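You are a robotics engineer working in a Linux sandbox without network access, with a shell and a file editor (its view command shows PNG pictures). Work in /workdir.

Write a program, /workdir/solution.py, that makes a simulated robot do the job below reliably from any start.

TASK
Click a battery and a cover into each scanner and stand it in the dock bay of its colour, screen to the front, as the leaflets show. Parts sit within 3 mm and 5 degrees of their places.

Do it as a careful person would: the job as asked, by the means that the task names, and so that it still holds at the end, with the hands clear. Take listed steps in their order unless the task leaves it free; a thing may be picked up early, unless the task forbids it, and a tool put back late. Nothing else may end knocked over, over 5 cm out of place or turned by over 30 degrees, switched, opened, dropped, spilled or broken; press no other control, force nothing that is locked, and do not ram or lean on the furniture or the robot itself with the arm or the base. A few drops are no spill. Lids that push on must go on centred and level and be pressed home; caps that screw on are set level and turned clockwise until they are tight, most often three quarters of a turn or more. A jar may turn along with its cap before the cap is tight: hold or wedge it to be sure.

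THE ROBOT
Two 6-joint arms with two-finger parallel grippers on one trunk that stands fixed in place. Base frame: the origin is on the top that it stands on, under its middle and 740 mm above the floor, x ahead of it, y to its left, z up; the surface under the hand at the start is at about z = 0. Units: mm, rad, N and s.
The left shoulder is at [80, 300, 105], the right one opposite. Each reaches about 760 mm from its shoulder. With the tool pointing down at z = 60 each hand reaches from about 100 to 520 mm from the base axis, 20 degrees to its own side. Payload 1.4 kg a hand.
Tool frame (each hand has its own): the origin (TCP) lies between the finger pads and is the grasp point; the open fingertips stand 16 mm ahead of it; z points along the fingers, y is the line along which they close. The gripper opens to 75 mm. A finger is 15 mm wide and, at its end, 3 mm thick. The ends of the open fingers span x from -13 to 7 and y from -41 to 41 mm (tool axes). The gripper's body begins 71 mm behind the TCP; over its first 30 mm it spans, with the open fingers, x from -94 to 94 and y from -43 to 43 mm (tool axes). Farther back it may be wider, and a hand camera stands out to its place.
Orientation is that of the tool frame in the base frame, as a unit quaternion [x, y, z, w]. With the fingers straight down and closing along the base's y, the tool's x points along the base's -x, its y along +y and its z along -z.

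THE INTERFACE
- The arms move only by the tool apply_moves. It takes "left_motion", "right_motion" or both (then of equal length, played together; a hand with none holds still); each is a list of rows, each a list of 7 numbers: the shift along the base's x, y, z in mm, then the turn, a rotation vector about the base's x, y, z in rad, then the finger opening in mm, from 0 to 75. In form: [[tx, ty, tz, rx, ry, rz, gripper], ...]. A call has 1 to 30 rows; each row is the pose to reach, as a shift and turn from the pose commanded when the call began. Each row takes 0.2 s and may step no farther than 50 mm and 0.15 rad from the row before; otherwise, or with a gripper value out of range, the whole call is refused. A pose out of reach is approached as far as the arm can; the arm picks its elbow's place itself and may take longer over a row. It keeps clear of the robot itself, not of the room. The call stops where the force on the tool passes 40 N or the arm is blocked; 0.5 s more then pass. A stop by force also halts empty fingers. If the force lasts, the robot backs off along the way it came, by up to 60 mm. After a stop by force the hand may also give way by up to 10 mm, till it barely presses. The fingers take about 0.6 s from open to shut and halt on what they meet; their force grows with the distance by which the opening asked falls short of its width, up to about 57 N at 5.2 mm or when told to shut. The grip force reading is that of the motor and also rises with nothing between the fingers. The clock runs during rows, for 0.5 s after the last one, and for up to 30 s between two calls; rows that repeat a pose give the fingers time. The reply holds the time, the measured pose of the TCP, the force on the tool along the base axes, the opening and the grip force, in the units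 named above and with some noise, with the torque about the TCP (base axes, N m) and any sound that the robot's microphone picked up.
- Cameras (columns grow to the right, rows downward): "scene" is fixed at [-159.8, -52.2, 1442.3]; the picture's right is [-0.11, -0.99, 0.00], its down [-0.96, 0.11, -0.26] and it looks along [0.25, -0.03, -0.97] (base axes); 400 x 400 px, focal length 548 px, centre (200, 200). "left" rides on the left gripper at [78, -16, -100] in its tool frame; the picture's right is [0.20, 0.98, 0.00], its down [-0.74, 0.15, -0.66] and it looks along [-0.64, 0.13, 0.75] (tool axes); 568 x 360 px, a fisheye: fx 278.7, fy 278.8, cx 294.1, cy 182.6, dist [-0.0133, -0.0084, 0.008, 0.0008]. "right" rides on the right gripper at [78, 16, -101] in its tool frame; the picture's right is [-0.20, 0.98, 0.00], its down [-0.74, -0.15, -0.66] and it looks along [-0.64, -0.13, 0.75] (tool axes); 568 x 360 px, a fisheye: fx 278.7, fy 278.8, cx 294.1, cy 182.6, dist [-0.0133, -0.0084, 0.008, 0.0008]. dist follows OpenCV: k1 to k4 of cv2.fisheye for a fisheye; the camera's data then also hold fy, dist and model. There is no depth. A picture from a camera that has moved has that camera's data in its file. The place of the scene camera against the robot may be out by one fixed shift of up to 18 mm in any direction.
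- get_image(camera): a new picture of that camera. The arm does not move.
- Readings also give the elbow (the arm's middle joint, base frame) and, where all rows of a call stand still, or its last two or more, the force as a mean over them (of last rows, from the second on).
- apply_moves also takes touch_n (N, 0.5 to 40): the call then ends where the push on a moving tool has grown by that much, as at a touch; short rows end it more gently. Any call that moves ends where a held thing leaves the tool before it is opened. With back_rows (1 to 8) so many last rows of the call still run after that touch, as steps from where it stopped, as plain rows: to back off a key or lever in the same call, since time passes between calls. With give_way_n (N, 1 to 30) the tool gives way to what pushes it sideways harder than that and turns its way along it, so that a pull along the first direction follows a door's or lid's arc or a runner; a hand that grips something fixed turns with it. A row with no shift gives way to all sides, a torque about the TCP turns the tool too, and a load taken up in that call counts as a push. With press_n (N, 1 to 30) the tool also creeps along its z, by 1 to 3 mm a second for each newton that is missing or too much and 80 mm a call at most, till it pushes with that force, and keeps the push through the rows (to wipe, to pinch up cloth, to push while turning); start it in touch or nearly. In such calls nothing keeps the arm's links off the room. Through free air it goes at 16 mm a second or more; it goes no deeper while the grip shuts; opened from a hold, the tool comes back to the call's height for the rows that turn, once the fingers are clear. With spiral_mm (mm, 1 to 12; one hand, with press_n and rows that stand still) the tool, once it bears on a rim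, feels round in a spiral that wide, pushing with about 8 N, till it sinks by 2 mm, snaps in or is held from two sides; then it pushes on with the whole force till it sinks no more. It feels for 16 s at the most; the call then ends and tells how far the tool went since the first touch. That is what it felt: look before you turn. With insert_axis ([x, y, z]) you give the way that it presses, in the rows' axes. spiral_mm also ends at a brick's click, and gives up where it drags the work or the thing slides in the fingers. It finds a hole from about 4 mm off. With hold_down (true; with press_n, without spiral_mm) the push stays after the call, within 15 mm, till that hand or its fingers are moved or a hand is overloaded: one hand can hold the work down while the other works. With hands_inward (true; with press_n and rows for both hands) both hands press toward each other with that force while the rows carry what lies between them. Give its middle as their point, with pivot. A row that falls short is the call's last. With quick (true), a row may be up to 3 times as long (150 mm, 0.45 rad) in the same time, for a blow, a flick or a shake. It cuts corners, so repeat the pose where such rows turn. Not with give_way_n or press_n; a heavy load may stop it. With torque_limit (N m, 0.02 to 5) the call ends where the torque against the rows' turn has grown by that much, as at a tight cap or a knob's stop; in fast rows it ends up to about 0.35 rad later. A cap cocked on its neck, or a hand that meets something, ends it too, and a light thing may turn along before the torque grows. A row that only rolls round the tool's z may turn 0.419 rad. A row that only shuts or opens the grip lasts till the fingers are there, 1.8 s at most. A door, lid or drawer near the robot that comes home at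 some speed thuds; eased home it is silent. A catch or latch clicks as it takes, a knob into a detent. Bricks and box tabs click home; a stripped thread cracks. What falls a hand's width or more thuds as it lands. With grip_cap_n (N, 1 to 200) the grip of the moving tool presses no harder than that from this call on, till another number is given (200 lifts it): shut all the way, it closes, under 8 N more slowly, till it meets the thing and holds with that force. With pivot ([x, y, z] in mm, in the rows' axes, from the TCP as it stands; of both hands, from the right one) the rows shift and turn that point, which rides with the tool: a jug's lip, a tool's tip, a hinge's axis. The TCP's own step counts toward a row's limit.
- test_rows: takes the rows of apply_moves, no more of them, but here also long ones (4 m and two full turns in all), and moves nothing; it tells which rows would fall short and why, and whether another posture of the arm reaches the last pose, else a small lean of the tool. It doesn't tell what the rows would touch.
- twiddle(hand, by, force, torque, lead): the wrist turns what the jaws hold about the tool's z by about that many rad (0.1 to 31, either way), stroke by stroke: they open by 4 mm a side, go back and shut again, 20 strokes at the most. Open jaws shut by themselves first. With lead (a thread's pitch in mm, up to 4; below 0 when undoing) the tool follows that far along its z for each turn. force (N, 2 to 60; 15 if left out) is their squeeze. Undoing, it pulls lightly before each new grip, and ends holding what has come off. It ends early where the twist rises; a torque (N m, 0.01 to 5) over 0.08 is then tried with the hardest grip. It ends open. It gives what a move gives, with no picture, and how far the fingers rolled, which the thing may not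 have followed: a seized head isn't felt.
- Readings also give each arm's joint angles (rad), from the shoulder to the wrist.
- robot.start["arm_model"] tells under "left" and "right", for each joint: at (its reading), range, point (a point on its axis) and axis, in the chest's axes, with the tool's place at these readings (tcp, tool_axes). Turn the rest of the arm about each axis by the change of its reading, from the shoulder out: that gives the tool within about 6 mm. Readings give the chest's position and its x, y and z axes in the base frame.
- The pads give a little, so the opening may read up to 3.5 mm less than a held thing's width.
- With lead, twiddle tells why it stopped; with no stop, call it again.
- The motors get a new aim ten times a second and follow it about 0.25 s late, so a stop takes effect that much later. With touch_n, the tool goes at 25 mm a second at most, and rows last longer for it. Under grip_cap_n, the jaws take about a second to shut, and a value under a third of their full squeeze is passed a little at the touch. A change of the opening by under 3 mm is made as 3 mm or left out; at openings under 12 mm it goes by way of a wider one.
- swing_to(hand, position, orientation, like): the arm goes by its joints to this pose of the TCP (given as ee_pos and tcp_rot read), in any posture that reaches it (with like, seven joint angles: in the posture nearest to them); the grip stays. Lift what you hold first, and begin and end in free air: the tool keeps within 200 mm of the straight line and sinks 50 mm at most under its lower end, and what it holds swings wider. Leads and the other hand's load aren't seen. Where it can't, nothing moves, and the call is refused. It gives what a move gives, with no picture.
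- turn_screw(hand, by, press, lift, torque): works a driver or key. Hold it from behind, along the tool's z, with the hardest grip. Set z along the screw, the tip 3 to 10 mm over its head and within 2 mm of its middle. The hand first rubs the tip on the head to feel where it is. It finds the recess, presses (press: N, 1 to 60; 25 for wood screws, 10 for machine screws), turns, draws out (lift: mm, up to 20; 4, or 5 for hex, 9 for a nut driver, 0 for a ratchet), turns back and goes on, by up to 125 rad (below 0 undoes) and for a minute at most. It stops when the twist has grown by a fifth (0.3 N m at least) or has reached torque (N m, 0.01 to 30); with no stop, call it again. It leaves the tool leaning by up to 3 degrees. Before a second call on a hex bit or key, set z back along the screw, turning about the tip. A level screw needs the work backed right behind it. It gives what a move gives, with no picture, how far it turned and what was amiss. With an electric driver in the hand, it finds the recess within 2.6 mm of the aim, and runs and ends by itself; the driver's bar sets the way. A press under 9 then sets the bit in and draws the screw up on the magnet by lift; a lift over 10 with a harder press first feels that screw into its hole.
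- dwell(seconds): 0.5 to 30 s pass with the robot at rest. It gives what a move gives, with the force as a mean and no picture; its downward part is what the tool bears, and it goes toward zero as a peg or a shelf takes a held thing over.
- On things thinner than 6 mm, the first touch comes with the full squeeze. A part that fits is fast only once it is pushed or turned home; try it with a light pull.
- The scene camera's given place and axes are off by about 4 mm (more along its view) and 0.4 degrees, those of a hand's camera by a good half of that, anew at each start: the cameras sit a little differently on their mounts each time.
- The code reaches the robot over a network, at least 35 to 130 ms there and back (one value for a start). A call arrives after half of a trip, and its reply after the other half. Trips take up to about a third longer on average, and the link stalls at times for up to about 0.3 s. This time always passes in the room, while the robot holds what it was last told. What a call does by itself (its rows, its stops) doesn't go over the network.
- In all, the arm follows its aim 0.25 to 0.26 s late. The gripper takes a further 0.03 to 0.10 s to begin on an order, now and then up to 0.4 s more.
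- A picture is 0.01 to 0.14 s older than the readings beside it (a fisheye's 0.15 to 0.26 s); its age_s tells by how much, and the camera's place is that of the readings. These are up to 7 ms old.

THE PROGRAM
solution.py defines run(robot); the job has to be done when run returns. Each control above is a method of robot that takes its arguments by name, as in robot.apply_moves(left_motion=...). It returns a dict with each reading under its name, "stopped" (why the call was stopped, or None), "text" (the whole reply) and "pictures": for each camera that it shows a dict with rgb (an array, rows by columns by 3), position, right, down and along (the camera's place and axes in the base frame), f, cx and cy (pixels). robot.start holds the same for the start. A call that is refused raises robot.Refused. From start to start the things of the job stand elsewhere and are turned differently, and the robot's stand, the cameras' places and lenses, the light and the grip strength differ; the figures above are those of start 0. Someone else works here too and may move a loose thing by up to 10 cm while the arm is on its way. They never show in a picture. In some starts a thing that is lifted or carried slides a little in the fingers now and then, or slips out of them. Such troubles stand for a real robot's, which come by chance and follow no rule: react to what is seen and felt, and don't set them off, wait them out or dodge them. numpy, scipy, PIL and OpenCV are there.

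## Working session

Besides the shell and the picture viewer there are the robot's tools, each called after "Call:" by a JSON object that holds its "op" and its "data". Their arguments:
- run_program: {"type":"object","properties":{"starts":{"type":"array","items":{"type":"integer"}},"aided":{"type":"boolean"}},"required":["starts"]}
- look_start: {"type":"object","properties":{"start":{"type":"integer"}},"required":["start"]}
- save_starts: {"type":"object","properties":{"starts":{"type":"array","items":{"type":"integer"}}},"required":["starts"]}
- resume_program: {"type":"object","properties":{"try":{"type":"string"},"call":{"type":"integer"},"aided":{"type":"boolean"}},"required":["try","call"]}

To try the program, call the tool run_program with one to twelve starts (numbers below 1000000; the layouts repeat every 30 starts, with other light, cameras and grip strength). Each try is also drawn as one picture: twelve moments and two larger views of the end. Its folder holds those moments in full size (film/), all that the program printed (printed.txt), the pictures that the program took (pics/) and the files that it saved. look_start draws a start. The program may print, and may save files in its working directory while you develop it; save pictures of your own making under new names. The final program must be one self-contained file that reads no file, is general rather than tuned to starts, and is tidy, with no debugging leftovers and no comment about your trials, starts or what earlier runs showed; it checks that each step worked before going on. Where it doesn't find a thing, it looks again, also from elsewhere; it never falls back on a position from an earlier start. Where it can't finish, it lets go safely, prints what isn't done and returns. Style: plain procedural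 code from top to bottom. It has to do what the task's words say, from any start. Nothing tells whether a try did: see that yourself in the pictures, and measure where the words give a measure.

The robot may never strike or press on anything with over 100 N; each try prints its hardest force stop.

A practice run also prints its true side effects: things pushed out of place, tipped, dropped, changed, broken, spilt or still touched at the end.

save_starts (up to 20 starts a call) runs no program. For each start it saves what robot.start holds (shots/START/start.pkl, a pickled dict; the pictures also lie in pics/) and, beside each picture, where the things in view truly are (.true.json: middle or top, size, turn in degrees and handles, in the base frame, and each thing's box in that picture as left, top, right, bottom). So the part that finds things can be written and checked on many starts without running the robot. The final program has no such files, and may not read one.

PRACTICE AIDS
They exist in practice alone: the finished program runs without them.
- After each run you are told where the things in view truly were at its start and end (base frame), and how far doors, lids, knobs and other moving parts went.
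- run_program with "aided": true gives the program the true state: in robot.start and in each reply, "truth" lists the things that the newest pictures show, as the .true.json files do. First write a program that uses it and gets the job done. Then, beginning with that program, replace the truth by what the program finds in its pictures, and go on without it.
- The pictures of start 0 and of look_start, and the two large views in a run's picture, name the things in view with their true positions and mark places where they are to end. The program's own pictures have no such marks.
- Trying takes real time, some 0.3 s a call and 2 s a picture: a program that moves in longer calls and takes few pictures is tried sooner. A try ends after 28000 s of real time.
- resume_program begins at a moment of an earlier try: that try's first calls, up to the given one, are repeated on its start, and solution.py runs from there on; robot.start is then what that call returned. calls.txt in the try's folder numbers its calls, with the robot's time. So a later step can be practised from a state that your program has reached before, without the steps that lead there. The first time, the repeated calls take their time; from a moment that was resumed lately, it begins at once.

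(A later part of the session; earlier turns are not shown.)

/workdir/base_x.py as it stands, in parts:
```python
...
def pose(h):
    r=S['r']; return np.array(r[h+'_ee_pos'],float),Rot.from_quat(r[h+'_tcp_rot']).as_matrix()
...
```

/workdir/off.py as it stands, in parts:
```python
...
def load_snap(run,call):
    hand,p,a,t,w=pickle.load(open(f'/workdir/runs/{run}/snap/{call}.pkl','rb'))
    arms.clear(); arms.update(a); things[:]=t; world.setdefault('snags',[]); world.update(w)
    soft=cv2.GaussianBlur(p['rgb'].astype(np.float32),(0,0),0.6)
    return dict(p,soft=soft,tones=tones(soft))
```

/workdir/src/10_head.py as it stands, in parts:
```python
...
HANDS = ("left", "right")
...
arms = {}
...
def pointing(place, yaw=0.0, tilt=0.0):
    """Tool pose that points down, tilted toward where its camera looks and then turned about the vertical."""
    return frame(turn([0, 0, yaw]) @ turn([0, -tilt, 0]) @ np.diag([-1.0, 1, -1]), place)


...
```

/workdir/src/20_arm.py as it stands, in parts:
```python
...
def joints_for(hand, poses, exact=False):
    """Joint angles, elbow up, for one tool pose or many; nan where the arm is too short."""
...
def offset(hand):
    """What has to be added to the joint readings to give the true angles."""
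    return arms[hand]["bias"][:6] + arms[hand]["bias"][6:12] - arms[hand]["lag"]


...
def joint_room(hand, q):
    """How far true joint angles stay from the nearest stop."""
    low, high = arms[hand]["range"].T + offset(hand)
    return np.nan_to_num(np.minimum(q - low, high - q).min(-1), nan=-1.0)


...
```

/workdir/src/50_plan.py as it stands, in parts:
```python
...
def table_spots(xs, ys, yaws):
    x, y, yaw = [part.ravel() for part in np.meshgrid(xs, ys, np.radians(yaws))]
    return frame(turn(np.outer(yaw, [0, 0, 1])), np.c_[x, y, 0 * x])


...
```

Call:
{"op": "run_program", "data": {"starts": [45,46,47,48,49,50,51,52,53,54,55,56], "aided": true}}

```text
start 45: the program ran to its end; ended at 881 s after 796 calls; force stops 1, the hardest at 40 N; side effects: none; picture: runs/020_start45/film.png
truly, at the start (base frame, mm): parcel scanner middle [227.0, 29.0, 14.0], turned -101.0 degrees; parcel scanner middle [227.0, -141.0, 14.0], turned -84.0 degrees; parcel scanner middle [266.0, 136.0, 14.0], turned -83.0 degrees; parcel scanner middle [245.0, -60.0, 14.0], turned -88.0 degrees; scanner battery middle [93.0, 136.0, 9.0], turned 22.0 degrees; battery cover middle [202.0, -261.0, 7.0], turned 134.0 degrees; scanner battery middle [212.0, 342.0, 9.0], turned -80.0 degrees; battery cover middle [211.0, -361.0, 7.0], turned -83.0 degrees; scanner battery middle [271.0, 248.0, 9.0], turned 83.0 degrees; battery cover middle [350.0, -246.0, 7.0], turned -112.0 degrees; scanner battery middle [364.0, 321.0, 9.0], turned -73.0 degrees; battery cover middle [379.0, -377.0, 7.0], turned -108.0 degrees; leaflet middle [557.0, -254.0, 133.0], turned -89.0 degrees; leaflet middle [558.0, 209.0, 133.0], turned -91.0 degrees; trial parcel middle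 [745.0, 298.0, 25.0], turned 98.0 degrees; trial parcel middle [745.0, -352.0, 23.0], turned 83.0 degrees
truly, at the end (base frame, mm): parcel scanner middle [410.0, 119.0, 87.0], turned 91.0 degrees; parcel scanner middle [410.0, 32.0, 87.0], turned 92.0 degrees; parcel scanner middle [415.0, -56.0, 87.0], turned 90.0 degrees; parcel scanner middle [410.0, -143.0, 87.0], turned 90.0 degrees; battery cover middle [421.0, -143.0, 87.0], turned -90.0 degrees; battery cover middle [421.0, 119.0, 87.0], turned -89.0 degrees; battery cover middle [421.0, 32.0, 87.0], turned -88.0 degrees; battery cover middle [426.0, -56.0, 86.0], turned -90.0 degrees; leaflet middle [557.0, -254.0, 133.0], turned -89.0 degrees; leaflet middle [558.0, 209.0, 133.0], turned -91.0 degrees
Trouble: no clear way for the right hand
Trouble: no clear way for the right hand
Trouble: the scanner has moved
Trouble: the move was stopped: the pose is out of reach
Trouble: no clear way for the right hand
All four scanners stand in their bays.

start 46: the program ran to its end; ended at 1535 s after 1146 calls; force stops 0; side effects: none; picture: runs/020_start46/film.png
truly, at the start (base frame, mm): parcel scanner middle [322.0, -118.0, 14.0], turned -90.0 degrees; parcel scanner middle [276.0, -314.0, 14.0], turned -83.0 degrees; parcel scanner middle [241.0, -42.0, 14.0], turned -87.0 degrees; parcel scanner middle [253.0, -221.0, 14.0], turned -86.0 degrees; scanner battery middle [217.0, 106.0, 9.0], turned -83.0 degrees; battery cover middle [258.0, -401.0, 7.0], turned -88.0 degrees; scanner battery middle [362.0, 267.0, 9.0], turned -90.0 degrees; battery cover middle [139.0, -438.0, 7.0], turned -69.0 degrees; scanner battery middle [327.0, 66.0, 9.0], turned -129.0 degrees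; battery cover middle [369.0, -405.0, 7.0], turned -95.0 degrees; scanner battery middle [426.0, 103.0, 9.0], turned -82.0 degrees; battery cover middle [382.0, -520.0, 7.0], turned -79.0 degrees; leaflet middle [604.0, -397.0, 133.0], turned -90.0 degrees; leaflet middle [613.0, 53.0, 133.0], turned -90.0 degrees; trial parcel middle [805.0, 308.0, 35.0], turned 86.0 degrees
truly, at the end (base frame, mm): parcel scanner middle [385.0, 44.0, 19.0], turned 91.0 degrees; parcel scanner middle [461.0, -118.0, 87.0], turned 90.0 degrees; parcel scanner middle [465.0, -206.0, 87.0], turned 90.0 degrees; parcel scanner middle [460.0, -292.0, 87.0], turned 90.0 degrees; battery cover middle [472.0, -118.0, 87.0], turned 90.0 degrees; battery cover middle [472.0, -292.0, 87.0], turned 90.0 degrees; battery cover middle [385.0, 44.0, 8.0], turned 91.0 degrees; battery cover middle [476.0, -206.0, 86.0], turned 90.0 degrees; leaflet middle [604.0, -397.0, 133.0], turned -90.0 degrees; leaflet middle [613.0, 53.0, 133.0], turned -90.0 degrees
Trouble: the cover cannot be taken as planned
Trouble: the move was stopped: the scanner slipped out of the fingers
Trouble: the scanner is not to be seen
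Trouble: the scanner is not to be seen
Trouble: the scanner is not to be seen
Trouble: the scanner is not to be seen
Trouble: the scanner is not to be seen
Trouble: the scanner is not to be seen
Trouble: something lies under the scanner
Trouble: the move was stopped: the scanner slipped out of the fingers
Trouble: the left arm is held up
Not done: the scanners red

start 47: the program ran to its end; ended at 609 s after 522 calls; force stops 0; side effects: none; picture: runs/020_start47/film.png
truly, at the start (base frame, mm): parcel scanner middle [282.0, -25.0, 14.0], turned -82.0 degrees; parcel scanner middle [279.0, -195.0, 14.0], turned -89.0 degrees; parcel scanner middle [285.0, 96.0, 14.0], turned -94.0 degrees; parcel scanner middle [295.0, -110.0, 14.0], turned -88.0 degrees; scanner battery middle [241.0, 192.0, 9.0], turned 121.0 degrees; battery cover middle [248.0, -277.0, 7.0], turned -68.0 degrees; scanner battery middle [235.0, 307.0, 9.0], turned -85.0 degrees; battery cover middle [146.0, -379.0, 7.0], turned -107.0 degrees; scanner battery middle [356.0, 210.0, 9.0], turned 94.0 degrees; battery cover middle [354.0, -285.0, 7.0], turned -55.0 degrees; scanner battery middle [359.0, 285.0, 9.0], turned -103.0 degrees; battery cover middle [395.0, -457.0, 7.0], turned -61.0 degrees; leaflet middle [606.0, -306.0, 133.0], turned -92.0 degrees; leaflet middle [607.0, 141.0, 133.0], turned -91.0 degrees; trial parcel middle [803.0, 406.0, 88.0], turned 97.0 degrees; trial parcel middle [805.0, 408.0, 120.0], turned 81.0 degrees
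truly, at the end (base frame, mm): parcel scanner middle [460.0, 69.0, 87.0], turned 91.0 degrees; parcel scanner middle [460.0, -19.0, 87.0], turned 89.0 degrees; parcel scanner middle [465.0, -106.0, 87.0], turned 90.0 degrees; parcel scanner middle [295.0, -110.0, 14.0], turned -88.0 degrees; battery cover middle [471.0, -19.0, 87.0], turned 89.0 degrees; battery cover middle [146.0, -379.0, 7.0], turned -107.0 degrees; scanner battery middle [362.0, 207.0, 9.0], turned 103.0 degrees; battery cover middle [471.0, 69.0, 87.0], turned 91.0 degrees; leaflet middle [607.0, 141.0, 133.0], turned -91.0 degrees; leaflet middle [606.0, -306.0, 133.0], turned -92.0 degrees
Trouble: the move was stopped: the battery slipped out of the fingers

start 48: the program ran to its end; ended at 766 s after 726 calls; force stops 0; side effects: none; picture: runs/020_start48/film.png
truly, at the start (base frame, mm): parcel scanner middle [295.0, -21.0, 14.0], turned -102.0 degrees; parcel scanner middle [273.0, -231.0, 14.0], turned -96.0 degrees; parcel scanner middle [297.0, 87.0, 14.0], turned 103.0 degrees; parcel scanner middle [279.0, -133.0, 14.0], turned -91.0 degrees; battery cover middle [130.0, -182.0, 7.0], turned -107.0 degrees; scanner battery middle [188.0, 197.0, 9.0], turned -107.0 degrees; battery cover middle [161.0, -365.0, 7.0], turned 104.0 degrees; scanner battery middle [293.0, 169.0, 9.0], turned -98.0 degrees; battery cover middle [373.0, -310.0, 7.0], turned -87.0 degrees; scanner battery middle [357.0, 311.0, 9.0], turned -35.0 degrees; battery cover middle [429.0, -414.0, 7.0], turned -66.0 degrees; leaflet middle [601.0, -261.0, 133.0], turned -93.0 degrees; leaflet middle [597.0, 228.0, 133.0], turned -85.0 degrees; trial parcel middle [795.0,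 248.0, 25.0], turned 98.0 degrees; trial parcel middle [795.0, -402.0, 23.0], turned 83.0 degrees
truly, at the end (base frame, mm): parcel scanner middle [459.0, 69.0, 87.0], turned 90.0 degrees; parcel scanner middle [460.0, -19.0, 87.0], turned 88.0 degrees; parcel scanner middle [460.0, -106.0, 87.0], turned 89.0 degrees; parcel scanner middle [260.0, -1.0, 14.0], turned -90.0 degrees; battery cover middle [471.0, -20.0, 87.0], turned 88.0 degrees; scanner battery middle [260.0, -1.0, 19.0], turned -90.0 degrees; battery cover middle [161.0, -365.0, 7.0], turned 104.0 degrees; battery cover middle [470.0, 69.0, 87.0], turned 90.0 degrees; battery cover middle [471.0, -106.0, 87.0], turned -91.0 degrees; leaflet middle [597.0, 228.0, 133.0], turned -85.0 degrees; leaflet middle [601.0, -261.0, 133.0], turned -93.0 degrees
Trouble: the battery is not where it was
Trouble: the dock is not where it was
Trouble: the cover cannot be taken as planned
Trouble: no clear way for the left hand
Trouble: the cover cannot be taken as planned
Trouble: the cover cannot be taken as planned
Trouble: no clear way for the right hand
Trouble: the cover cannot be taken as planned
Trouble: the cover cannot be taken as planned
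Trouble: the cover cannot be taken as planned
Trouble: the cover cannot be taken as planned
Trouble: the cover cannot be taken as planned
DEV ABORT

start 49: the program ran to its end; ended at 788 s after 719 calls; force stops 0; side effects: none; picture: runs/020_start49/film.png
truly, at the start (base frame, mm): parcel scanner middle [265.0, 181.0, 14.0], turned -89.0 degrees; parcel scanner middle [317.0, -19.0, 14.0], turned -82.0 degrees; parcel scanner middle [255.0, 263.0, 14.0], turned -88.0 degrees; parcel scanner middle [313.0, 74.0, 14.0], turned -94.0 degrees; scanner battery middle [257.0, 382.0, 9.0], turned -62.0 degrees; battery cover middle [172.0, -60.0, 7.0], turned -112.0 degrees; scanner battery middle [208.0, 474.0, 9.0], turned -114.0 degrees; battery cover middle [149.0, -188.0, 7.0], turned 42.0 degrees; scanner battery middle [446.0, 422.0, 9.0], turned -68.0 degrees; battery cover middle [330.0, -122.0, 7.0], turned -87.0 degrees; scanner battery middle [348.0, 372.0, 9.0], turned -59.0 degrees; battery cover middle [333.0, -213.0, 7.0], turned -63.0 degrees; leaflet middle [602.0, 367.0, 133.0], turned -88.0 degrees; leaflet middle [602.0, -154.0, 133.0], turned -93.0 degrees; trial parcel middle [795.0, -202.0, 23.0], turned 83.0 degrees; trial parcel middle [795.0, 448.0, 25.0], turned 98.0 degrees
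truly, at the end (base frame, mm): parcel scanner middle [465.0, 268.0, 87.0], turned 90.0 degrees; parcel scanner middle [459.0, 182.0, 87.0], turned 90.0 degrees; parcel scanner middle [459.0, 95.0, 87.0], turned 90.0 degrees; parcel scanner middle [460.0, 8.0, 87.0], turned 91.0 degrees; battery cover middle [470.0, 182.0, 87.0], turned -90.0 degrees; battery cover middle [471.0, 95.0, 87.0], turned 90.0 degrees; battery cover middle [471.0, 8.0, 87.0], turned 91.0 degrees; leaflet middle [602.0, 367.0, 133.0], turned -88.0 degrees; leaflet middle [602.0, -154.0, 133.0], turned -93.0 degrees
All four scanners stand in their bays.

start 50: the program ran to its end; ended at 1233 s after 986 calls; force stops 0; side effects: none; picture: runs/020_start50/film.png
truly, at the start (base frame, mm): parcel scanner middle [267.0, -63.0, 14.0], turned -82.0 degrees; parcel scanner middle [258.0, -284.0, 14.0], turned -91.0 degrees; parcel scanner middle [268.0, 49.0, 14.0], turned -84.0 degrees; parcel scanner middle [251.0, -178.0, 14.0], turned -73.0 degrees; scanner battery middle [247.0, 127.0, 9.0], turned -104.0 degrees; battery cover middle [245.0, -362.0, 7.0], turned -93.0 degrees; scanner battery middle [231.0, 198.0, 9.0], turned 127.0 degrees; battery cover middle [163.0, -449.0, 7.0], turned -101.0 degrees; scanner battery middle [370.0, 119.0, 9.0], turned -91.0 degrees; battery cover middle [360.0, -367.0, 7.0], turned -66.0 degrees; scanner battery middle [448.0, 225.0, 9.0], turned -115.0 degrees; battery cover middle [437.0, -478.0, 7.0], turned -95.0 degrees; leaflet middle [611.0, -358.0, 133.0], turned -89.0 degrees; leaflet middle [606.0, 122.0, 133.0], turned -87.0 degrees; trial parcel middle [805.0, 358.0, 120.0], turned 81.0 degrees; trial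 parcel middle [795.0, -452.0, 23.0], turned 83.0 degrees
truly, at the end (base frame, mm): parcel scanner middle [460.0, 19.0, 87.0], turned 92.0 degrees; parcel scanner middle [464.0, -69.0, 87.0], turned 90.0 degrees; parcel scanner middle [244.0, -73.0, 14.0], turned 154.0 degrees; parcel scanner middle [461.0, -243.0, 87.0], turned 90.0 degrees; battery cover middle [476.0, -69.0, 86.0], turned 90.0 degrees; battery cover middle [244.0, -73.0, 25.0], turned 154.0 degrees; battery cover middle [471.0, 19.0, 87.0], turned 92.0 degrees; battery cover middle [472.0, -243.0, 87.0], turned 90.0 degrees; leaflet middle [611.0, -358.0, 133.0], turned -89.0 degrees; leaflet middle [606.0, 122.0, 133.0], turned -87.0 degrees
Trouble: the move was stopped: the scanner slipped out of the fingers
Trouble: the scanner is not where it was
Trouble: the scanner is not to be seen
Trouble: the scanner is not to be seen
Trouble: the scanner is not where it was
Trouble: the scanner is not to be seen
Trouble: the scanner is not where it was
Trouble: the scanner is not where it was
Trouble: the scanner cannot be taken as planned
Trouble: no clear way for the right hand
Not done: the scanners green

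start 51: the program ran to its end; ended at 1528 s after 1213 calls; force stops 0; side effects: none; picture: runs/020_start51/film.png
truly, at the start (base frame, mm): parcel scanner middle [261.0, -6.0, 14.0], turned -85.0 degrees; parcel scanner middle [273.0, -198.0, 14.0], turned -85.0 degrees; parcel scanner middle [247.0, 96.0, 14.0], turned -104.0 degrees; parcel scanner middle [301.0, -115.0, 14.0], turned -94.0 degrees; scanner battery middle [175.0, 180.0, 9.0], turned -95.0 degrees; battery cover middle [235.0, -297.0, 7.0], turned -95.0 degrees; scanner battery middle [254.0, 320.0, 9.0], turned 179.0 degrees; battery cover middle [155.0, -396.0, 7.0], turned 150.0 degrees; scanner battery middle [415.0, 153.0, 9.0], turned -53.0 degrees; battery cover middle [345.0, -303.0, 7.0], turned -50.0 degrees; scanner battery middle [439.0, 268.0, 9.0], turned -75.0 degrees; battery cover middle [343.0, -437.0, 7.0], turned -70.0 degrees; leaflet middle [607.0, -332.0, 133.0], turned -91.0 degrees; leaflet middle [611.0, 166.0, 133.0], turned -91.0 degrees; trial parcel middle [803.0, 406.0, 88.0], turned 97.0 degrees; trial parcel middle [795.0, -402.0, 23.0], turned 83.0 degrees
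truly, at the end (base frame, mm): parcel scanner middle [465.0, 69.0, 87.0], turned 90.0 degrees; parcel scanner middle [465.0, -19.0, 87.0], turned 90.0 degrees; parcel scanner middle [459.0, -106.0, 87.0], turned 90.0 degrees; parcel scanner middle [260.0, 6.0, 14.0], turned -89.0 degrees; battery cover middle [471.0, -106.0, 87.0], turned -90.0 degrees; battery cover middle [174.0, -407.0, 26.0], turned -30.0 degrees; scanner battery middle [260.0, 6.0, 19.0], turned -90.0 degrees; battery cover middle [476.0, 69.0, 86.0], turned 90.0 degrees; battery cover middle [476.0, -19.0, 86.0], turned 90.0 degrees; leaflet middle [607.0, -332.0, 133.0], turned -91.0 degrees; leaflet middle [611.0, 166.0, 133.0], turned -91.0 degrees
Trouble: the move was stopped: the pose is out of reach
Trouble: the cover cannot be taken as planned
Trouble: the cover is not where it was
Trouble: no cover is to be seen
Trouble: no cover is to be seen
Trouble: no cover is to be seen
Trouble: no cover is to be seen
Trouble: no cover is to be seen
Trouble: no cover is to be seen
Not done: the scanners blue

start 52: the program ran to its end; ended at 804 s after 733 calls; force stops 0; side effects: none; picture: runs/020_start52/film.png
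truly, at the start (base frame, mm): parcel scanner middle [282.0, -33.0, 14.0], turned -91.0 degrees; parcel scanner middle [245.0, -216.0, 14.0], turned -71.0 degrees; parcel scanner middle [235.0, 60.0, 14.0], turned -97.0 degrees; parcel scanner middle [303.0, -113.0, 14.0], turned -95.0 degrees; scanner battery middle [241.0, 188.0, 9.0], turned 81.0 degrees; battery cover middle [186.0, -316.0, 7.0], turned -87.0 degrees; scanner battery middle [121.0, 170.0, 9.0], turned -58.0 degrees; battery cover middle [265.0, -464.0, 7.0], turned -112.0 degrees; scanner battery middle [385.0, 159.0, 9.0], turned -123.0 degrees; battery cover middle [387.0, -325.0, 7.0], turned -93.0 degrees; scanner battery middle [361.0, 232.0, 9.0], turned -80.0 degrees; battery cover middle [381.0, -433.0, 7.0], turned 29.0 degrees; leaflet middle [609.0, -287.0, 133.0], turned -92.0 degrees; leaflet middle [605.0, 163.0, 133.0], turned -89.0 degrees; trial parcel middle [795.0, 248.0, 25.0], turned 98.0 degrees; trial parcel middle [803.0, 406.0, 88.0], turned 97.0 degrees
truly, at the end (base frame, mm): parcel scanner middle [460.0, 69.0, 87.0], turned 91.0 degrees; parcel scanner middle [460.0, -19.0, 87.0], turned 89.0 degrees; parcel scanner middle [465.0, -106.0, 87.0], turned 90.0 degrees; parcel scanner middle [460.0, -192.0, 87.0], turned 89.0 degrees; battery cover middle [471.0, -193.0, 87.0], turned -91.0 degrees; battery cover middle [476.0, -106.0, 86.0], turned 90.0 degrees; battery cover middle [471.0, 69.0, 87.0], turned 91.0 degrees; battery cover middle [471.0, -19.0, 87.0], turned -91.0 degrees; leaflet middle [609.0, -287.0, 133.0], turned -92.0 degrees; leaflet middle [605.0, 163.0, 133.0], turned -89.0 degrees
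Trouble: the move was stopped: the pose is out of reach
Trouble: the move was stopped: the pose is out of reach
Trouble: the move was stopped: the pose is out of reach
Trouble: the battery cannot be taken as planned
All four scanners stand in their bays.

start 53: the program ran to its end; ended at 695 s after 603 calls; force stops 0; side effects: none; picture: runs/020_start53/film.png
truly, at the start (base frame, mm): parcel scanner middle [274.0, 84.0, 14.0], turned -102.0 degrees; parcel scanner middle [288.0, -130.0, 14.0], turned -83.0 degrees; parcel scanner middle [239.0, 175.0, 14.0], turned -87.0 degrees; parcel scanner middle [315.0, -14.0, 14.0], turned -94.0 degrees; scanner battery middle [159.0, 253.0, 9.0], turned -81.0 degrees; battery cover middle [223.0, -222.0, 7.0], turned -93.0 degrees; scanner battery middle [209.0, 365.0, 9.0], turned -109.0 degrees; battery cover middle [175.0, -311.0, 7.0], turned -89.0 degrees; scanner battery middle [290.0, 288.0, 9.0], turned -63.0 degrees; battery cover middle [442.0, -221.0, 7.0], turned -83.0 degrees; scanner battery middle [426.0, 378.0, 9.0], turned -177.0 degrees; battery cover middle [283.0, -317.0, 7.0], turned -62.0 degrees; leaflet middle [606.0, 308.0, 133.0], turned -90.0 degrees; leaflet middle [604.0, -197.0, 133.0], turned -92.0 degrees; trial parcel middle [795.0, 348.0, 25.0], turned 98.0 degrees
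truly, at the end (base frame, mm): parcel scanner middle [465.0, 169.0, 87.0], turned 90.0 degrees; parcel scanner middle [288.0, -130.0, 14.0], turned -83.0 degrees; parcel scanner middle [465.0, -6.0, 87.0], turned 90.0 degrees; parcel scanner middle [464.0, -93.0, 87.0], turned 90.0 degrees; battery cover middle [475.0, -93.0, 86.0], turned 90.0 degrees; battery cover middle [175.0, -311.0, 7.0], turned -89.0 degrees; battery cover middle [476.0, -6.0, 86.0], turned -90.0 degrees; scanner battery middle [288.0, -130.0, 19.0], turned -84.0 degrees; battery cover middle [476.0, 169.0, 86.0], turned 90.0 degrees; leaflet middle [606.0, 308.0, 133.0], turned -90.0 degrees; leaflet middle [604.0, -197.0, 133.0], turned -92.0 degrees
Trouble: no clear way for the right hand
Trouble: no clear way for the right hand
Trouble: no clear way for the right hand
Trouble: no clear way for the right hand
Trouble: no clear way for the right hand
Trouble: no clear way for the right hand
Trouble: the move was stopped: the pose is out of reach
Trouble: the move was stopped: the pose is out of reach
Trouble: the move was stopped: the pose is out of reach
Not done: the scanners yellow

start 54: the program ran to its end; ended at 832 s after 643 calls; force stops 0; side effects: scan cover3 is still touched; picture: runs/020_start54/film.png
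truly, at the start (base frame, mm): parcel scanner middle [244.0, 30.0, 14.0], turned -92.0 degrees; parcel scanner middle [238.0, -144.0, 14.0], turned -83.0 degrees; parcel scanner middle [291.0, 147.0, 14.0], turned -69.0 degrees; parcel scanner middle [262.0, -54.0, 14.0], turned -95.0 degrees; scanner battery middle [182.0, 241.0, 9.0], turned -90.0 degrees; battery cover middle [207.0, -225.0, 7.0], turned -95.0 degrees; scanner battery middle [250.0, 304.0, 9.0], turned -167.0 degrees; battery cover middle [164.0, -356.0, 7.0], turned 94.0 degrees; scanner battery middle [413.0, 252.0, 9.0], turned -91.0 degrees; battery cover middle [342.0, -244.0, 7.0], turned -71.0 degrees; scanner battery middle [416.0, 335.0, 9.0], turned -92.0 degrees; battery cover middle [306.0, -373.0, 7.0], turned -73.0 degrees; leaflet middle [604.0, -247.0, 133.0], turned -90.0 degrees; leaflet middle [597.0, 210.0, 133.0], turned -86.0 degrees; trial parcel middle [795.0, -352.0, 23.0], turned 83.0 degrees; trial parcel middle [803.0, 456.0, 88.0], turned 97.0 degrees
truly, at the end (base frame, mm): parcel scanner middle [460.0, 119.0, 87.0], turned 90.0 degrees; parcel scanner middle [256.0, -327.0, 47.0], turned -140.0 degrees; parcel scanner middle [291.0, 147.0, 14.0], turned -69.0 degrees; parcel scanner middle [262.0, -54.0, 14.0], turned -95.0 degrees; scanner battery middle [182.0, 241.0, 9.0], turned -90.0 degrees; battery cover middle [205.0, -224.0, 7.0], turned -95.0 degrees; battery cover middle [164.0, -356.0, 7.0], turned 94.0 degrees; battery cover middle [471.0, 119.0, 87.0], turned 90.0 degrees; scanner battery middle [416.0, 335.0, 9.0], turned -92.0 degrees; battery cover middle [256.0, -327.0, 58.0], turned -140.0 degrees; leaflet middle [604.0, -247.0, 133.0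], turned -90.0 degrees; leaflet middle [597.0, 210.0, 133.0], turned -86.0 degrees
Trouble: the scanner is not where it was
Trouble: the scanner is not to be seen
Trouble: the scanner is not to be seen
Trouble: the scanner is not to be seen
Trouble: the scanner is not to be seen
Trouble: the scanner is not to be seen
Trouble: the scanner is not to be seen
Trouble: the scanner is not to be seen
Trouble: something lies under the cover
Trouble: something lies under the cover
Trouble: something lies under the cover
Trouble: something lies under the cover
DEV ABORT

start 55: the program ran to its end; ended at 772 s after 502 calls; force stops 0; side effects: scan cover2 is still touched; picture: runs/020_start55/film.png
truly, at the start (base frame, mm): parcel scanner middle [254.0, -116.0, 14.0], turned -100.0 degrees; parcel scanner middle [262.0, -309.0, 14.0], turned -94.0 degrees; parcel scanner middle [267.0, -9.0, 14.0], turned -96.0 degrees; parcel scanner middle [272.0, -214.0, 14.0], turned -95.0 degrees; scanner battery middle [245.0, 74.0, 9.0], turned -76.0 degrees; battery cover middle [256.0, -401.0, 7.0], turned 2.0 degrees; scanner battery middle [120.0, 120.0, 9.0], turned -101.0 degrees; battery cover middle [149.0, -451.0, 7.0], turned -156.0 degrees; scanner battery middle [424.0, 111.0, 9.0], turned -71.0 degrees; battery cover middle [375.0, -407.0, 7.0], turned -115.0 degrees; scanner battery middle [298.0, 205.0, 9.0], turned -84.0 degrees; battery cover middle [332.0, -519.0, 7.0], turned -128.0 degrees; leaflet middle [602.0, -427.0, 133.0], turned -92.0 degrees; leaflet middle [604.0, 68.0, 133.0], turned -89.0 degrees; trial parcel middle [805.0, 308.0, 35.0], turned 86.0 degrees
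truly, at the end (base frame, mm): parcel scanner middle [344.0, -415.0, 49.0], turned -59.0 degrees; parcel scanner middle [243.0, -301.0, 14.0], turned -95.0 degrees; parcel scanner middle [267.0, -9.0, 14.0], turned -96.0 degrees; parcel scanner middle [272.0, -214.0, 14.0], turned -95.0 degrees; scanner battery middle [245.0, 74.0, 9.0], turned -76.0 degrees; battery cover middle [237.0, -403.0, 7.0], turned -1.0 degrees; scanner battery middle [120.0, 120.0, 9.0], turned -101.0 degrees; battery cover middle [149.0, -451.0, 7.0], turned -156.0 degrees; scanner battery middle [424.0, 111.0, 9.0], turned -71.0 degrees; battery cover middle [344.0, -416.0, 60.0], turned -59.0 degrees; battery cover middle [333.0, -518.0, 7.0], turned -128.0 degrees; leaflet middle [602.0, -427.0, 133.0], turned -92.0 degrees; leaflet middle [604.0, 68.0, 133.0], turned -89.0 degrees
Trouble: the scanner is not where it was
Trouble: the scanner is not to be seen
Trouble: the scanner is not to be seen
Trouble: the scanner is not to be seen
Trouble: the scanner is not to be seen
Trouble: the scanner is not to be seen
Trouble: the scanner is not to be seen
Trouble: the scanner is not to be seen
Trouble: something lies under the cover
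Trouble: something lies under the cover
Trouble: something lies under the cover
Trouble: something lies under the cover
DEV ABORT

start 56: the program ran to its end; ended at 1452 s after 1150 calls; force stops 0; side effects: none; picture: runs/020_start56/film.png
truly, at the start (base frame, mm): parcel scanner middle [241.0, 17.0, 14.0], turned -89.0 degrees; parcel scanner middle [247.0, -172.0, 14.0], turned -86.0 degrees; parcel scanner middle [309.0, 122.0, 14.0], turned -93.0 degrees; parcel scanner middle [266.0, -85.0, 14.0], turned -97.0 degrees; scanner battery middle [218.0, 217.0, 9.0], turned -100.0 degrees; battery cover middle [255.0, -251.0, 7.0], turned -91.0 degrees; scanner battery middle [355.0, 392.0, 9.0], turned 148.0 degrees; battery cover middle [235.0, -383.0, 7.0], turned -72.0 degrees; scanner battery middle [425.0, 233.0, 9.0], turned 107.0 degrees; battery cover middle [368.0, -270.0, 7.0], turned -113.0 degrees; scanner battery middle [314.0, 238.0, 9.0], turned -57.0 degrees; battery cover middle [340.0, -392.0, 7.0], turned -76.0 degrees; leaflet middle [604.0, 223.0, 133.0], turned -90.0 degrees; leaflet middle [614.0, -259.0, 133.0], turned -90.0 degrees; trial parcel middle [795.0, 298.0, 25.0], turned 98.0 degrees; trial parcel middle [795.0, -352.0, 23.0], turned 83.0 degrees
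truly, at the end (base frame, mm): parcel scanner middle [465.0, 119.0, 87.0], turned 90.0 degrees; parcel scanner middle [460.0, 32.0, 87.0], turned 91.0 degrees; parcel scanner middle [460.0, -56.0, 87.0], turned 88.0 degrees; parcel scanner middle [266.0, -82.0, 14.0], turned -95.0 degrees; battery cover middle [255.0, -251.0, 7.0], turned -91.0 degrees; battery cover middle [471.0, -57.0, 87.0], turned 88.0 degrees; scanner battery middle [266.0, -84.0, 25.0], turned -93.0 degrees; battery cover middle [476.0, 119.0, 86.0], turned 90.0 degrees; battery cover middle [471.0, 32.0, 87.0], turned 91.0 degrees; leaflet middle [604.0, 223.0, 133.0], turned -90.0 degrees; leaflet middle [614.0, -259.0, 133.0], turned -90.0 degrees
Trouble: the cover is not seen in the fingers
Trouble: the move was stopped: the scanner slipped out of the fingers
Trouble: the move was stopped: the battery slipped out of the fingers
Trouble: the left hand does not get to its place
Trouble: no battery is to be seen
Trouble: no battery is to be seen
Trouble: no battery is to be seen
Trouble: no battery is to be seen
Trouble: no battery is to be seen
Trouble: no battery is to be seen
Not done: the scanners blue
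```

```bash
cd /workdir
cat > tr.sh <<'E'
#!/bin/bash
# tr.sh run from to  : compact log
awk -v a=$2 -v b=$3 '$1>=a && $1<=b' /workdir/runs/$1/out.txt | grep -v -E "${V:-nudge}" | sed -E 's/ +/ /g; s/^ ?([0-9]+) [0-9]+ [0-9]+/\1/; s/\. / /g; s/\.\]/]/g; s/; the commanded pose.*//' | cut -c1-${W:-170}
E
chmod +x tr.sh; for s in 45 52 53; do echo == $s; grep -E 'TROUBLE' runs/020_start$s/out.txt | sed -E 's/ +/ /g' | cut -c1-100; done; tail -12 runs/020_start47/out.txt | cut -c1-200
```

```text
== 45
 35 32 69 TROUBLE no clear way for the right hand
 249 271 379 TROUBLE no clear way for the right hand
 386 434 586 TROUBLE the scanner has moved
 675 757 957 TROUBLE the move was stopped: the pose is out of reach
 693 760 963 TROUBLE no clear way for the right hand
== 52
 220 236 340 TROUBLE the move was stopped: the pose is out of reach
 514 562 743 TROUBLE the move was stopped: the pose is out of reach
 526 579 753 TROUBLE the move was stopped: the pose is out of reach
 536 593 763 TROUBLE the battery cannot be taken as planned
== 53
 218 253 350 TROUBLE no clear way for the right hand
 220 255 353 TROUBLE no clear way for the right hand
 222 258 355 TROUBLE no clear way for the right hand
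 246 288 388 TROUBLE no clear way for the right hand
 250 291 390 TROUBLE no clear way for the right hand
 252 294 392 TROUBLE no clear way for the right hand
 262 303 404 TROUBLE the move was stopped: the pose is out of reach
 265 307 406 TROUBLE the move was stopped: the pose is out of reach
 335 391 503 TROUBLE the move was stopped: the pose is out of reach
    globals()[name] = g if name != 'search' else lambda done, near=None: done() or g(done, near)
                                                                                   ~^^^^^^^^^^^^
  File "solution.py", line 1760, in g
    try: return f(*a, **k)
                ~^^^^^^^^^
  File "solution.py", line 1361, in search
    options.append((gains.max(), hand, usable[gains.argmax()]))
                    ~~~~~~~~~^^
    return umr_maximum(a, axis, None, out, keepdims, initial, where)
ValueError: zero-size array to reduction operation maximum which has no identity
 522  609  773  END
```

```bash
cd /workdir && ./tr.sh 020_start47 490 530 | head -40; echo; ./tr.sh 020_start45 20 50 | head -30; echo; V='nudge|hold|look' ./tr.sh 020_start45 225 262
```

```text
491 travel right [ 405 -106 172] [.]
495 hold q0.80 s0.81 gap 55.8 change [ 0.09 -0.48 0.18 1.37 -0.02 -0.07]
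495 look dock[456 -63] q0.87 s0.70 change [-0.36 0.59 -0.36 -0 0.12 -0.13] REL [ -2.2 41 -56.5 2.5 0 -0.8] F [-3.4 -0.8 -3.5]
496 servo right dock[456 -63] fn 1.3
497 hold q0.81 s0.76 gap 55.8 change [-0.03 0.27 -0.13 -0.71 0.03 0.09]
497 look dock[456 -63] q0.91 s0.50 change [-0.09 0.19 -0.76 -0.07 0.03 -0.02] REL [-1.9 37 -1.9 -0.3 0.5 -0.1] F [-6.2 -2.5 -5.5]
499 hold q0.81 s0.75 gap 55.8 change [-0 0.03 -0 -0.07 0.01 0.02]
499 look dock[456 -63] q0.92 s0.48 change [-0.11 0.58 0.34 0.06 0.06 -0.05] REL [ 0.5 33.1 -0.5 -0 -0.4 0.1] F [-4.6 -3.2 -5.8]
501 hold q0.82 s0.71 gap 55.8 change [ 0.02 -0.13 0.14 0.15 -0.02 -0.05]
501 look dock[456 -63] q0.86 s0.61 change [-0.03 -0.79 -0.6 -0.18 0.04 -0.03] REL [-0.2 13.6 -1 0.7 -0.4 -0.3] F [ 4.3 2.7 -0.1]
503 hold q0.81 s0.68 gap 55.8 change [-0 0.02 0 -0.11 0 0.01]
503 look dock[456 -63] q0.86 s0.67 change [-0.12 0.11 0.17 -0 0.06 -0.02] REL [-0.9 -0.7 -1.4 1 -0.2 -0.6] F [ 3.6 2.5 -0.5]
506 hold q0.81 s0.68 gap 55.8 change [-0 0 0 -0.01 0.01 0.01]
506 look dock[456 -63] q0.87 s0.67 change [ 0.12 0.08 -0.44 -0.05 0.02 -0.07] REL [-0.8 -1 -1 0.2 -0.1 -0.2] F [3.4 1.5 2 ]
506 let_go right 67
510 stands True q0.81 s0.82 [-0.71 0.29 3.91 3.74 0.55 -0.12] [456.38 -63.07]
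510 fetch battery bluescanner[ 295 -110]
510 pick_up left battery[359 210] way0.2
510 travel left [357 210 69] [.]
514 survey left 7 -> 7 DB
514 servo left battery[359 210] fn 3
515 look battery[359 210] q0.84 s1.00 change [ 0.08 -0.05 0.04 0.01 -0 0 ] 
517 servo left battery[359 210] fn 1.5
518 look battery[359 210] q0.90 s1.00 change [ 0.83 -0.13 0.02 0.01 -0.06 0.15] 
518 close_on left battery[359 210] 36
520 STOP stopped in row 5 (left hand): the held thing left the tool
520 TROUBLE the move was stopped: the battery slipped out of the fingers
520 truth s(460,69,87 91/90) s(460,-19,87 89/90) s(465,-106,87 90/94) s(295,-110,14 -88/0) b(465,69,87 91/90) c(471,-19,87 89/90) b(465,-19,87 89/90) c(146,-379,7 -107/0)
520 recover
522 search fn [358 211 0]
522 END

21 travel right [ 94 136 70] [.]
22 REFUSED row 23, 24 (row 23: the arm would meet the other arm; short by 13.0 mm and 0.035 rad; no clear posture reaches the last pose from here; it does with t
23 REFUSED row 23, 24 (row 23: the arm would meet the other arm; short by 5.0 mm and 0.017 rad; no clear posture reaches the last pose from here; it does with th
24 REFUSED row 23, 24 (row 23: the arm would meet the other arm; short by 13.0 mm and 0.035 rad; no clear posture reaches the last pose from here; it does with t
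25 REFUSED row 23, 24 (row 23: the arm would meet the other arm; short by 5.0 mm and 0.017 rad; no clear posture reaches the last pose from here; it does with th
26 REFUSED row 23, 24 (row 23: the arm would meet the other arm; short by 13.0 mm and 0.035 rad; no clear posture reaches the last pose from here; it does with t
27 REFUSED row 23, 24 (row 23: the arm would meet the other arm; short by 5.0 mm and 0.017 rad; no clear posture reaches the last pose from here; it does with th
28 REFUSED row 23, 24 (row 23: the arm would meet the other arm; short by 13.0 mm and 0.035 rad; no clear posture reaches the last pose from here; it does with t
29 REFUSED row 24 (row 24: the arm would meet the other arm; short by 32.0 mm and 0.087 rad; no clear posture reaches the last pose from here; it does with the t
30 REFUSED row 23, 24 (row 23: the arm would meet the other arm; short by 13.0 mm and 0.035 rad; no clear posture reaches the last pose from here; it does with t
31 REFUSED row 23, 24 (row 23: the arm would meet the other arm; short by 6.0 mm and 0.017 rad; no clear posture reaches the last pose from here; it does with th
32 REFUSED row 23, 24 (row 23: the arm would meet the other arm; short by 13.0 mm and 0.035 rad; no clear posture reaches the last pose from here; it does with t
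33 REFUSED row 24 (row 24: the arm would meet the other arm; short by 32.0 mm and 0.087 rad; no clear posture reaches the last pose from here; it does with the t
34 REFUSED row 23, 24 (row 23: the arm would meet the other arm; short by 29.0 mm and 0.087 rad; no clear posture reaches the last pose from here; it does with t
35 REFUSED row 23, 24 (row 23: the arm would meet the other arm; short by 32.0 mm and 0.105 rad; no clear posture reaches the last pose from here; it does with t
35 TROUBLE no clear way for the right hand
35 truth s(227,29,14 -101/0) s(227,-141,14 -84/0) s(266,136,14 -83/0) s(245,-60,14 -88/0) b(93,136,9 22/0) c(202,-261,7 134/0) b(212,342,9 -80/0) c(211,-361,7 -83/0) b(27
35 recover
37 fetch battery redscanner[228 30]
37 pick_up left battery[212 342] way1.0
37 travel left [214 342 71] [.]
41 survey left 13 -> 13 BB
41 servo left battery[212 342] fn 3
42 look battery[213 342] q0.96 s1.00 change [ 0.02 0.03 0.24 -0.04 0.03 -0.03] 
44 look battery[212 342] q0.96 s1.00 change [-0.31 -0.65 0.22 -0.08 0.05 -0.05] 
46 servo left battery[212 342] fn 1.5
47 look battery[212 342] q0.96 s1.00 change [ 0.03 -0.29 -0.25 -0.1 0.01 -0.17] 
50 look battery[212 342] q0.96 s1.00 change [-0.17 -0.48 0.21 -0.08 0.03 -0.24] 
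50 close_on left battery[212 342] 36

247 STOP stopped in row 5 (left hand): the force on the tool passed its limit at 40 N (the readings are from after the stop)
247 SOUND heard: snap
247 let_go left 46
249 fetch cover yellowscanner[ 223 -138]
249 pick_up right cover[ 204 -263] way1.2
249 travel right [ 205 -262 61] [.]
249 TROUBLE no clear way for the right hand
249 truth s(410,119,87 91/90) s(222,-135,14 -85/0) s(266,136,14 -83/0) s(245,-60,14 -88/0) b(93,136,9 22/0) c(202,-261,7 134/0) b(415,119,87 91/90) c(421,119,87 -89/90) b
249 recover
251 fetch cover yellowscanner[ 223 -138]
251 move cover[ 352 -248] arr arr
251 pick_up right cover[ 352 -248] way0.9
251 travel right [ 332 -240 60] [.]
252 REFUSED row 10, 11, 12, 13, 14, 15, 16, 17, 18, 19, 20, 21, 22, 23 (row 10: the arm would meet the other arm; short by 7.0 mm and 0.017 rad; another posture o
253 REFUSED row 7, 8, 9, 10, 11, 12, 13, 14, 15, 16, 17, 18 (row 7: the arm would meet the other arm; short by 7.0 mm and 0.017 rad; another posture of the arm re
254 REFUSED row 10, 11, 12, 13, 14, 15, 16, 17, 18, 19, 20, 21, 22, 23, 24 (row 10: the arm would meet the other arm; short by 6.0 mm and 0.017 rad; another postu
258 survey right 10 -> 10 DCC
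258 servo right cover[ 352 -248] fn 3
```

```bash
cd /workdir && cat > tmp/g3.py <<'E'
exec(open('/workdir/off.py').read())
p=load_snap('020_start47',518)
views = table_spots(range(180, 381, 50), range(-520, 521, 65), range(-140, 141, 35)) @ pointing([0, 0, 150])
for h in HANDS:
    print(h,arms[h]['bias']*57, offset(h)*57, arms[h]['q'])
    q=joints_for(h,views); r=joint_room(h,q); print((r>0.07).sum(), r.max(), arms[h]['range'].T)
    print(q[r.argmax()])
E
python3 tmp/g3.py; V='nudge|hold' ./tr.sh 020_start45 205 247
```

```text
left [   0.35   -0.26    0.01    1.69   -0.14   -4.01   -0.05   -0.04   -0.06   -0.04   -0.07    0.05  533.86   37.59 -141.65] [ 0.4  -0.41 -0.13  1.76 -0.32 -3.86] [0.25 0.34 1.82 0.96 1.58 0.39]
224 0.142053048831424 [[-2.58 -1.54  0.03 -1.54  0.03 -2.06]
 [ 3.02  2.06  3.05  1.54  3.11  2.06]]
[-0.43  0.    1.71  1.42  1.57  0.18]
right [   0.34   -0.09    0.01   -3.28    2.83    1.32    0.05   -0.03   -0.01    0.01    0.07   -0.04 -918.55  246.51   77.56] [ 0.32 -0.01 -0.11 -3.24  2.88  1.17] [0.48 0.5  0.96 1.37 1.71 0.45]
0 0.06974235318124511 [[-2.58 -1.54  0.03 -1.54  0.03 -2.06]
 [ 3.02  2.06  3.05  1.54  3.11  2.06]]
[ 0.87  0.    1.73  1.41  1.57 -0.96]
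208 look yellowscanner[ 228 -142] q0.95 s0.55 change [ 0.75 -0.96 2.98 0.03 -0.37 -0.3 ] REL [ 0.8 1.1 10.8 -0.4 0.1 0.1] F [-1.2 5.1 -0.7]
215 look yellowscanner[ 227 -141] q0.94 s0.53 change [-1.68 -1.3 2.51 -0.06 -0.06 -0.14] REL [ 0.1 0.6 10.7 -0.7 0.6 0.1] F [-0.8 3.1 -2 ]
222 look yellowscanner[ 226 -140] q0.93 s0.53 change [-0.52 -1.84 2.28 -0.04 -0.17 -0.11] REL [-0.3 1.3 10.9 -0.8 0.7 0.1] F [ 0.5 -2.1 0.6]
229 look yellowscanner[ 226 -139] q0.93 s0.54 change [-0.87 -1.46 2.07 -0.04 -0.13 0.05] REL [ 0.1 0.5 10.2 -1.1 0.4 0.7] F [ 0.6 2.5 -1.2]
238 look yellowscanner[ 225 -139] q0.92 s0.52 change [-0.74 -1.88 2.37 -0.03 -0.17 -0.07] REL [ 0.1 0.5 8.3 -1.2 -0.2 0 ] F [ 0.5 -4.6 5.2]
240 look yellowscanner[ 224 -139] q0.93 s0.54 change [ 0.23 -0.82 0.66 -0.03 -0.12 -0.09] REL [ 0.2 0.4 5.8 -1.2 -0.3 0 ] F [ 1.1 -3.3 7 ]
242 look yellowscanner[ 224 -139] q0.93 s0.53 change [ 0.49 -1.19 -0.08 -0.09 -0.07 -0.14] REL [ 0.2 0.4 5.4 -0.4 -0.3 -0.1] F [ 0.9 -2.4 10.1]
244 look yellowscanner[ 223 -138] q0.94 s0.52 change [-0.09 -1.02 0.14 -0.1 -0.03 -0.07] REL [ 0.2 0.4 5.1 -0.4 -0.2 -0.1] F [ 0 1.7 10.9]
246 look yellowscanner[ 223 -138] q0.91 s0.52 change [-0.63 -1.43 -0.03 -0.19 0.02 -0.08] REL [ 0.2 0.4 4.4 -0.2 -0.1 -0 ] F [ 0.2 1.3 14.5]
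247 STOP stopped in row 5 (left hand): the force on the tool passed its limit at 40 N (the readings are from after the stop)
247 SOUND heard: snap
247 let_go left 46
```

```bash
cd /workdir && V='nudge|hold|look|truth|REFUSED' ./tr.sh 020_start45 372 400; V='nudge|hold|truth' ./tr.sh 020_start45 660 680; echo == 52; V='nudge|hold|truth' ./tr.sh 020_start52 210 222; V='nudge|hold|truth' W=300 ./tr.sh 020_start52 505 540
```

```text
378 let_go left 67
381 stands True q0.94 s0.82 [ 0.99 0.55 -0.82 -0.57 1.62 -0.28] [407.1 -13 ]
381 bring_to_middle greenscanner[268 135]
381 move greenscanner[268 135] arr arr
381 pick_up left greenscanner[268 135] way0.4
381 travel left [254 134 61] [.]
385 survey left 9 -> 9 Dg
385 servo left greenscanner[269 196] fn 3
386 TROUBLE the scanner has moved
386 recover
388 bring_to_middle greenscanner[269 196]
388 move greenscanner[269 196] arr arr
388 pick_up left greenscanner[269 196] way0.4
388 travel left [256 195 61] [.]
392 survey left 9 -> 9 Dg
392 servo left greenscanner[270 196] fn 3
395 servo left greenscanner[270 196] fn 1.5
398 close_on left greenscanner[270 196] 56
661 look bluescanner[245 -59] q0.99 s0.51 change [-0.52 -1.25 -0.69 -0.2 0.09 0.01] REL [ 0.4 -0.4 3.7 -0.5 0.2 -0.9] F [-0.3 -1.3 13.1]
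663 look bluescanner[245 -59] q0.98 s0.51 change [-0 -0.13 -0.27 -0.08 0.01 0.05] REL [ 0.4 -0.4 3 0.2 0.1 -0.6] F [ 0.2 -0.3 15.8]
664 SOUND heard: snap
665 let_go left 46
667 fetch cover bluescanner[245 -59]
667 move cover[ 204 -263] arr arr
667 pick_up right cover[ 204 -263] way1.9
667 travel right [ 219 -249 61] [.]
669 SOUND right hand out of reach, approached as far as the arm can: row 9 (row 9: the arm would meet the other arm; short by 4.0 mm and 0.035 rad)
671 survey right 6 -> 6 C
671 servo right cover[ 204 -263] fn 3
672 look cover[ 204 -263] q1.00 s1.00 change [-0.01 -0.01 0.12 -0.01 -0 0.05] 
675 SOUND right hand out of reach, approached as far as the arm can: row 1 (row 1: the arm would meet the other arm; short by 5.0 mm and 0.035 rad)
675 TROUBLE the move was stopped: the pose is out of reach
675 recover
677 fetch cover bluescanner[245 -59]
677 move cover[ 204 -263] arr arr
677 pick_up right cover[ 204 -263] way2.2
677 travel right [ 207 -261 61] [.]
678 REFUSED row 3, 4, 5, 6, 7, 8 (row 3: the arm would meet the other arm; short by 5.0 mm and 0.052 rad; no clear posture reaches the last pose from here; it doe
679 REFUSED row 3, 4, 5, 6, 7 (row 3: the arm would meet the other arm; short by 6.0 mm and 0.07 rad; no clear posture reaches the last pose from here; it does wi
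680 REFUSED row 7, 8, 9, 10, 11 (row 7: the arm would meet the other arm; short by 5.0 mm and 0.052 rad; no clear posture reaches the last pose from here; it does
== 52
212 survey left 11 -> 11 gB
212 servo left battery[122 171] fn 3
213 look battery[122 171] q0.94 s1.00 change [ 0.03 -0.03 0.17 -0.01 0.03 0.03] 
215 look battery[122 171] q0.90 s1.00 change [-0.44 0.15 0.1 0 0.05 0.09] 
218 servo left battery[122 171] fn 1.5
219 look battery[122 171] q0.87 s1.00 change [-0.73 -0.52 -0.02 -0.08 0.1 -0 ] 
220 SOUND left hand out of reach, approached as far as the arm can: row 1 (row 1: the arm would meet the robot's body; short by 8.0 mm and 0.017 rad)
220 TROUBLE the move was stopped: the pose is out of reach
220 recover
505 travel left [123 171 69] [.]
508 SOUND left hand out of reach, approached as far as the arm can: row 13 (row 13: the arm would meet the robot's body; short by 4.0 mm and 0.017 rad)
510 survey left 7 -> 7 bB
510 servo left battery[122 171] fn 3
511 look battery[122 171] q0.83 s1.00 change [-0.07 0.12 0.1 0.01 0.01 -0.02] 
514 SOUND left hand out of reach, approached as far as the arm can: row 4 (row 4: the arm would meet the robot's body; short by 6.0 mm and 0.0 rad)
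514 TROUBLE the move was stopped: the pose is out of reach
514 recover
517 fetch battery bluescanner[261 -2]
517 pick_up left battery[122 171] way1.0
517 travel left [119 169 70] [.]
522 survey left 7 -> 7 bB
522 servo left battery[122 171] fn 3
523 look battery[122 171] q0.91 s1.00 change [ 0.02 -0.12 0.06 -0.01 0.01 -0 ] 
526 SOUND left hand out of reach, approached as far as the arm can: row 4 (row 4: the arm would meet the robot's body; short by 5.0 mm and 0.0 rad)
526 TROUBLE the move was stopped: the pose is out of reach
526 recover
529 fetch battery bluescanner[261 -1]
529 pick_up left battery[122 171] way1.2
529 travel left [121 171 71] [.]
534 survey left 7 -> 7 bB
534 servo left battery[122 171] fn 3
535 look battery[122 172] q0.80 s1.00 change [-0.13 0.17 0.12 0.01 0.02 -0.13] 
536 REFUSED row 4 (row 4: the arm would meet the robot's body; short by 7.0 mm and 0.0 rad; no clear posture reaches the last pose from here; it does with the too
536 TROUBLE the battery cannot be taken as planned
536 recover
539 fetch battery bluescanner[261 -1]
539 pick_up left battery[122 172] way1.0
539 travel left [123 172 71] [.]
```

```bash
cd /workdir && V='nudge|hold|truth|survey|servo|recover|look|travel' W=210 ./tr.sh 020_start48 590 730 | awk '!(/REFUSED/ && r++%3)' | head -50; grep -B6 'dock is not where' runs/020_start48/out.txt | sed -E 's/ +/ /g' | cut -c1-200
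```

```text
594 close_on right greenscanner[234 8] 56
598 stand_in_dock right greenscanner[229 4]
616 let_go right 67
620 stands True q0.82 s0.81 [-0.79 -0.48 -1.1 -0.34 -0.78 0.15] [456.03 -61.67]
620 bring_to_middle bluescanner[ 279 -133]
620 move bluescanner[ 279 -133] arr arr
620 pick_up right bluescanner[ 279 -133] way0.4
630 close_on right bluescanner[ 279 -132] 56
633 put_down right [260 0 0]
638 let_go right 70
642 fetch battery bluescanner[259 0]
642 pick_up left battery[237 234] way0.0
650 close_on left battery[237 234] 36
653 fit_part left battery[237 235] bluescanner[260 0]
685 SOUND heard: snap
686 let_go left 46
688 fetch cover bluescanner[260 0]
688 pick_up right cover[ 160 -364] way1.2
694 SOUND right hand out of reach, approached as far as the arm can: row 1 (row 1: the arm would meet the robot's body; short by 5.0 mm and 0.035 rad)
697 REFUSED row 3, 4 (row 3: the arm would meet the robot's body; short by 12.0 mm and 0.0 rad; no clear posture reaches the last pose from here; it does with the
697 TROUBLE the cover cannot be taken as planned
699 fetch cover bluescanner[260 0]
699 pick_up right cover[ 160 -365] way1.2
707 TROUBLE the cover cannot be taken as planned
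709 fetch cover bluescanner[260 0]
709 pick_up right cover[ 159 -365] way0.2
715 TROUBLE the cover cannot be taken as planned
718 fetch cover bluescanner[259 -1]
718 move cover[ 160 -364] arr arr
718 pick_up right cover[ 160 -364] way1.9
724 REFUSED row 3, 4 (row 3: the arm would meet the robot's body; short by 4.0 mm and 0.0 rad; no clear posture reaches the last pose from here; it does with the 
724 TROUBLE the cover cannot be taken as planned
726 END
 177 201 281 nudge 3.6 -> 0.6 in 3
 178 201 282 hold q0.80 s0.75 gap 55.8 change [ 0. 0.01 0.01 -0. -0. -0. ]
 178 201 282 look dock[456. -61.] q0.57 s0.29 change [ 0. 0. -0. -0. 0. -0.] REL [ 0. 33.6 0.2 0.1 0.4 -0.4] F [-4.1 2.3 -4.2]
 180 202 285 hold q0.80 s0.76 gap 55.8 change [-0.01 0.01 -0.01 -0.03 0. 0. ]
 180 202 285 look dock[456. -61.] q0.54 s0.29 change [ 0. -0. -0. -0. -0. -0.] REL [-0.1 33.8 0.5 0. 0.4 -0.5] F [-4.1 2.3 -4.2]
 181 204 288 survey left 11 -> 11 
 181 204 288 TROUBLE the dock is not where it was
```

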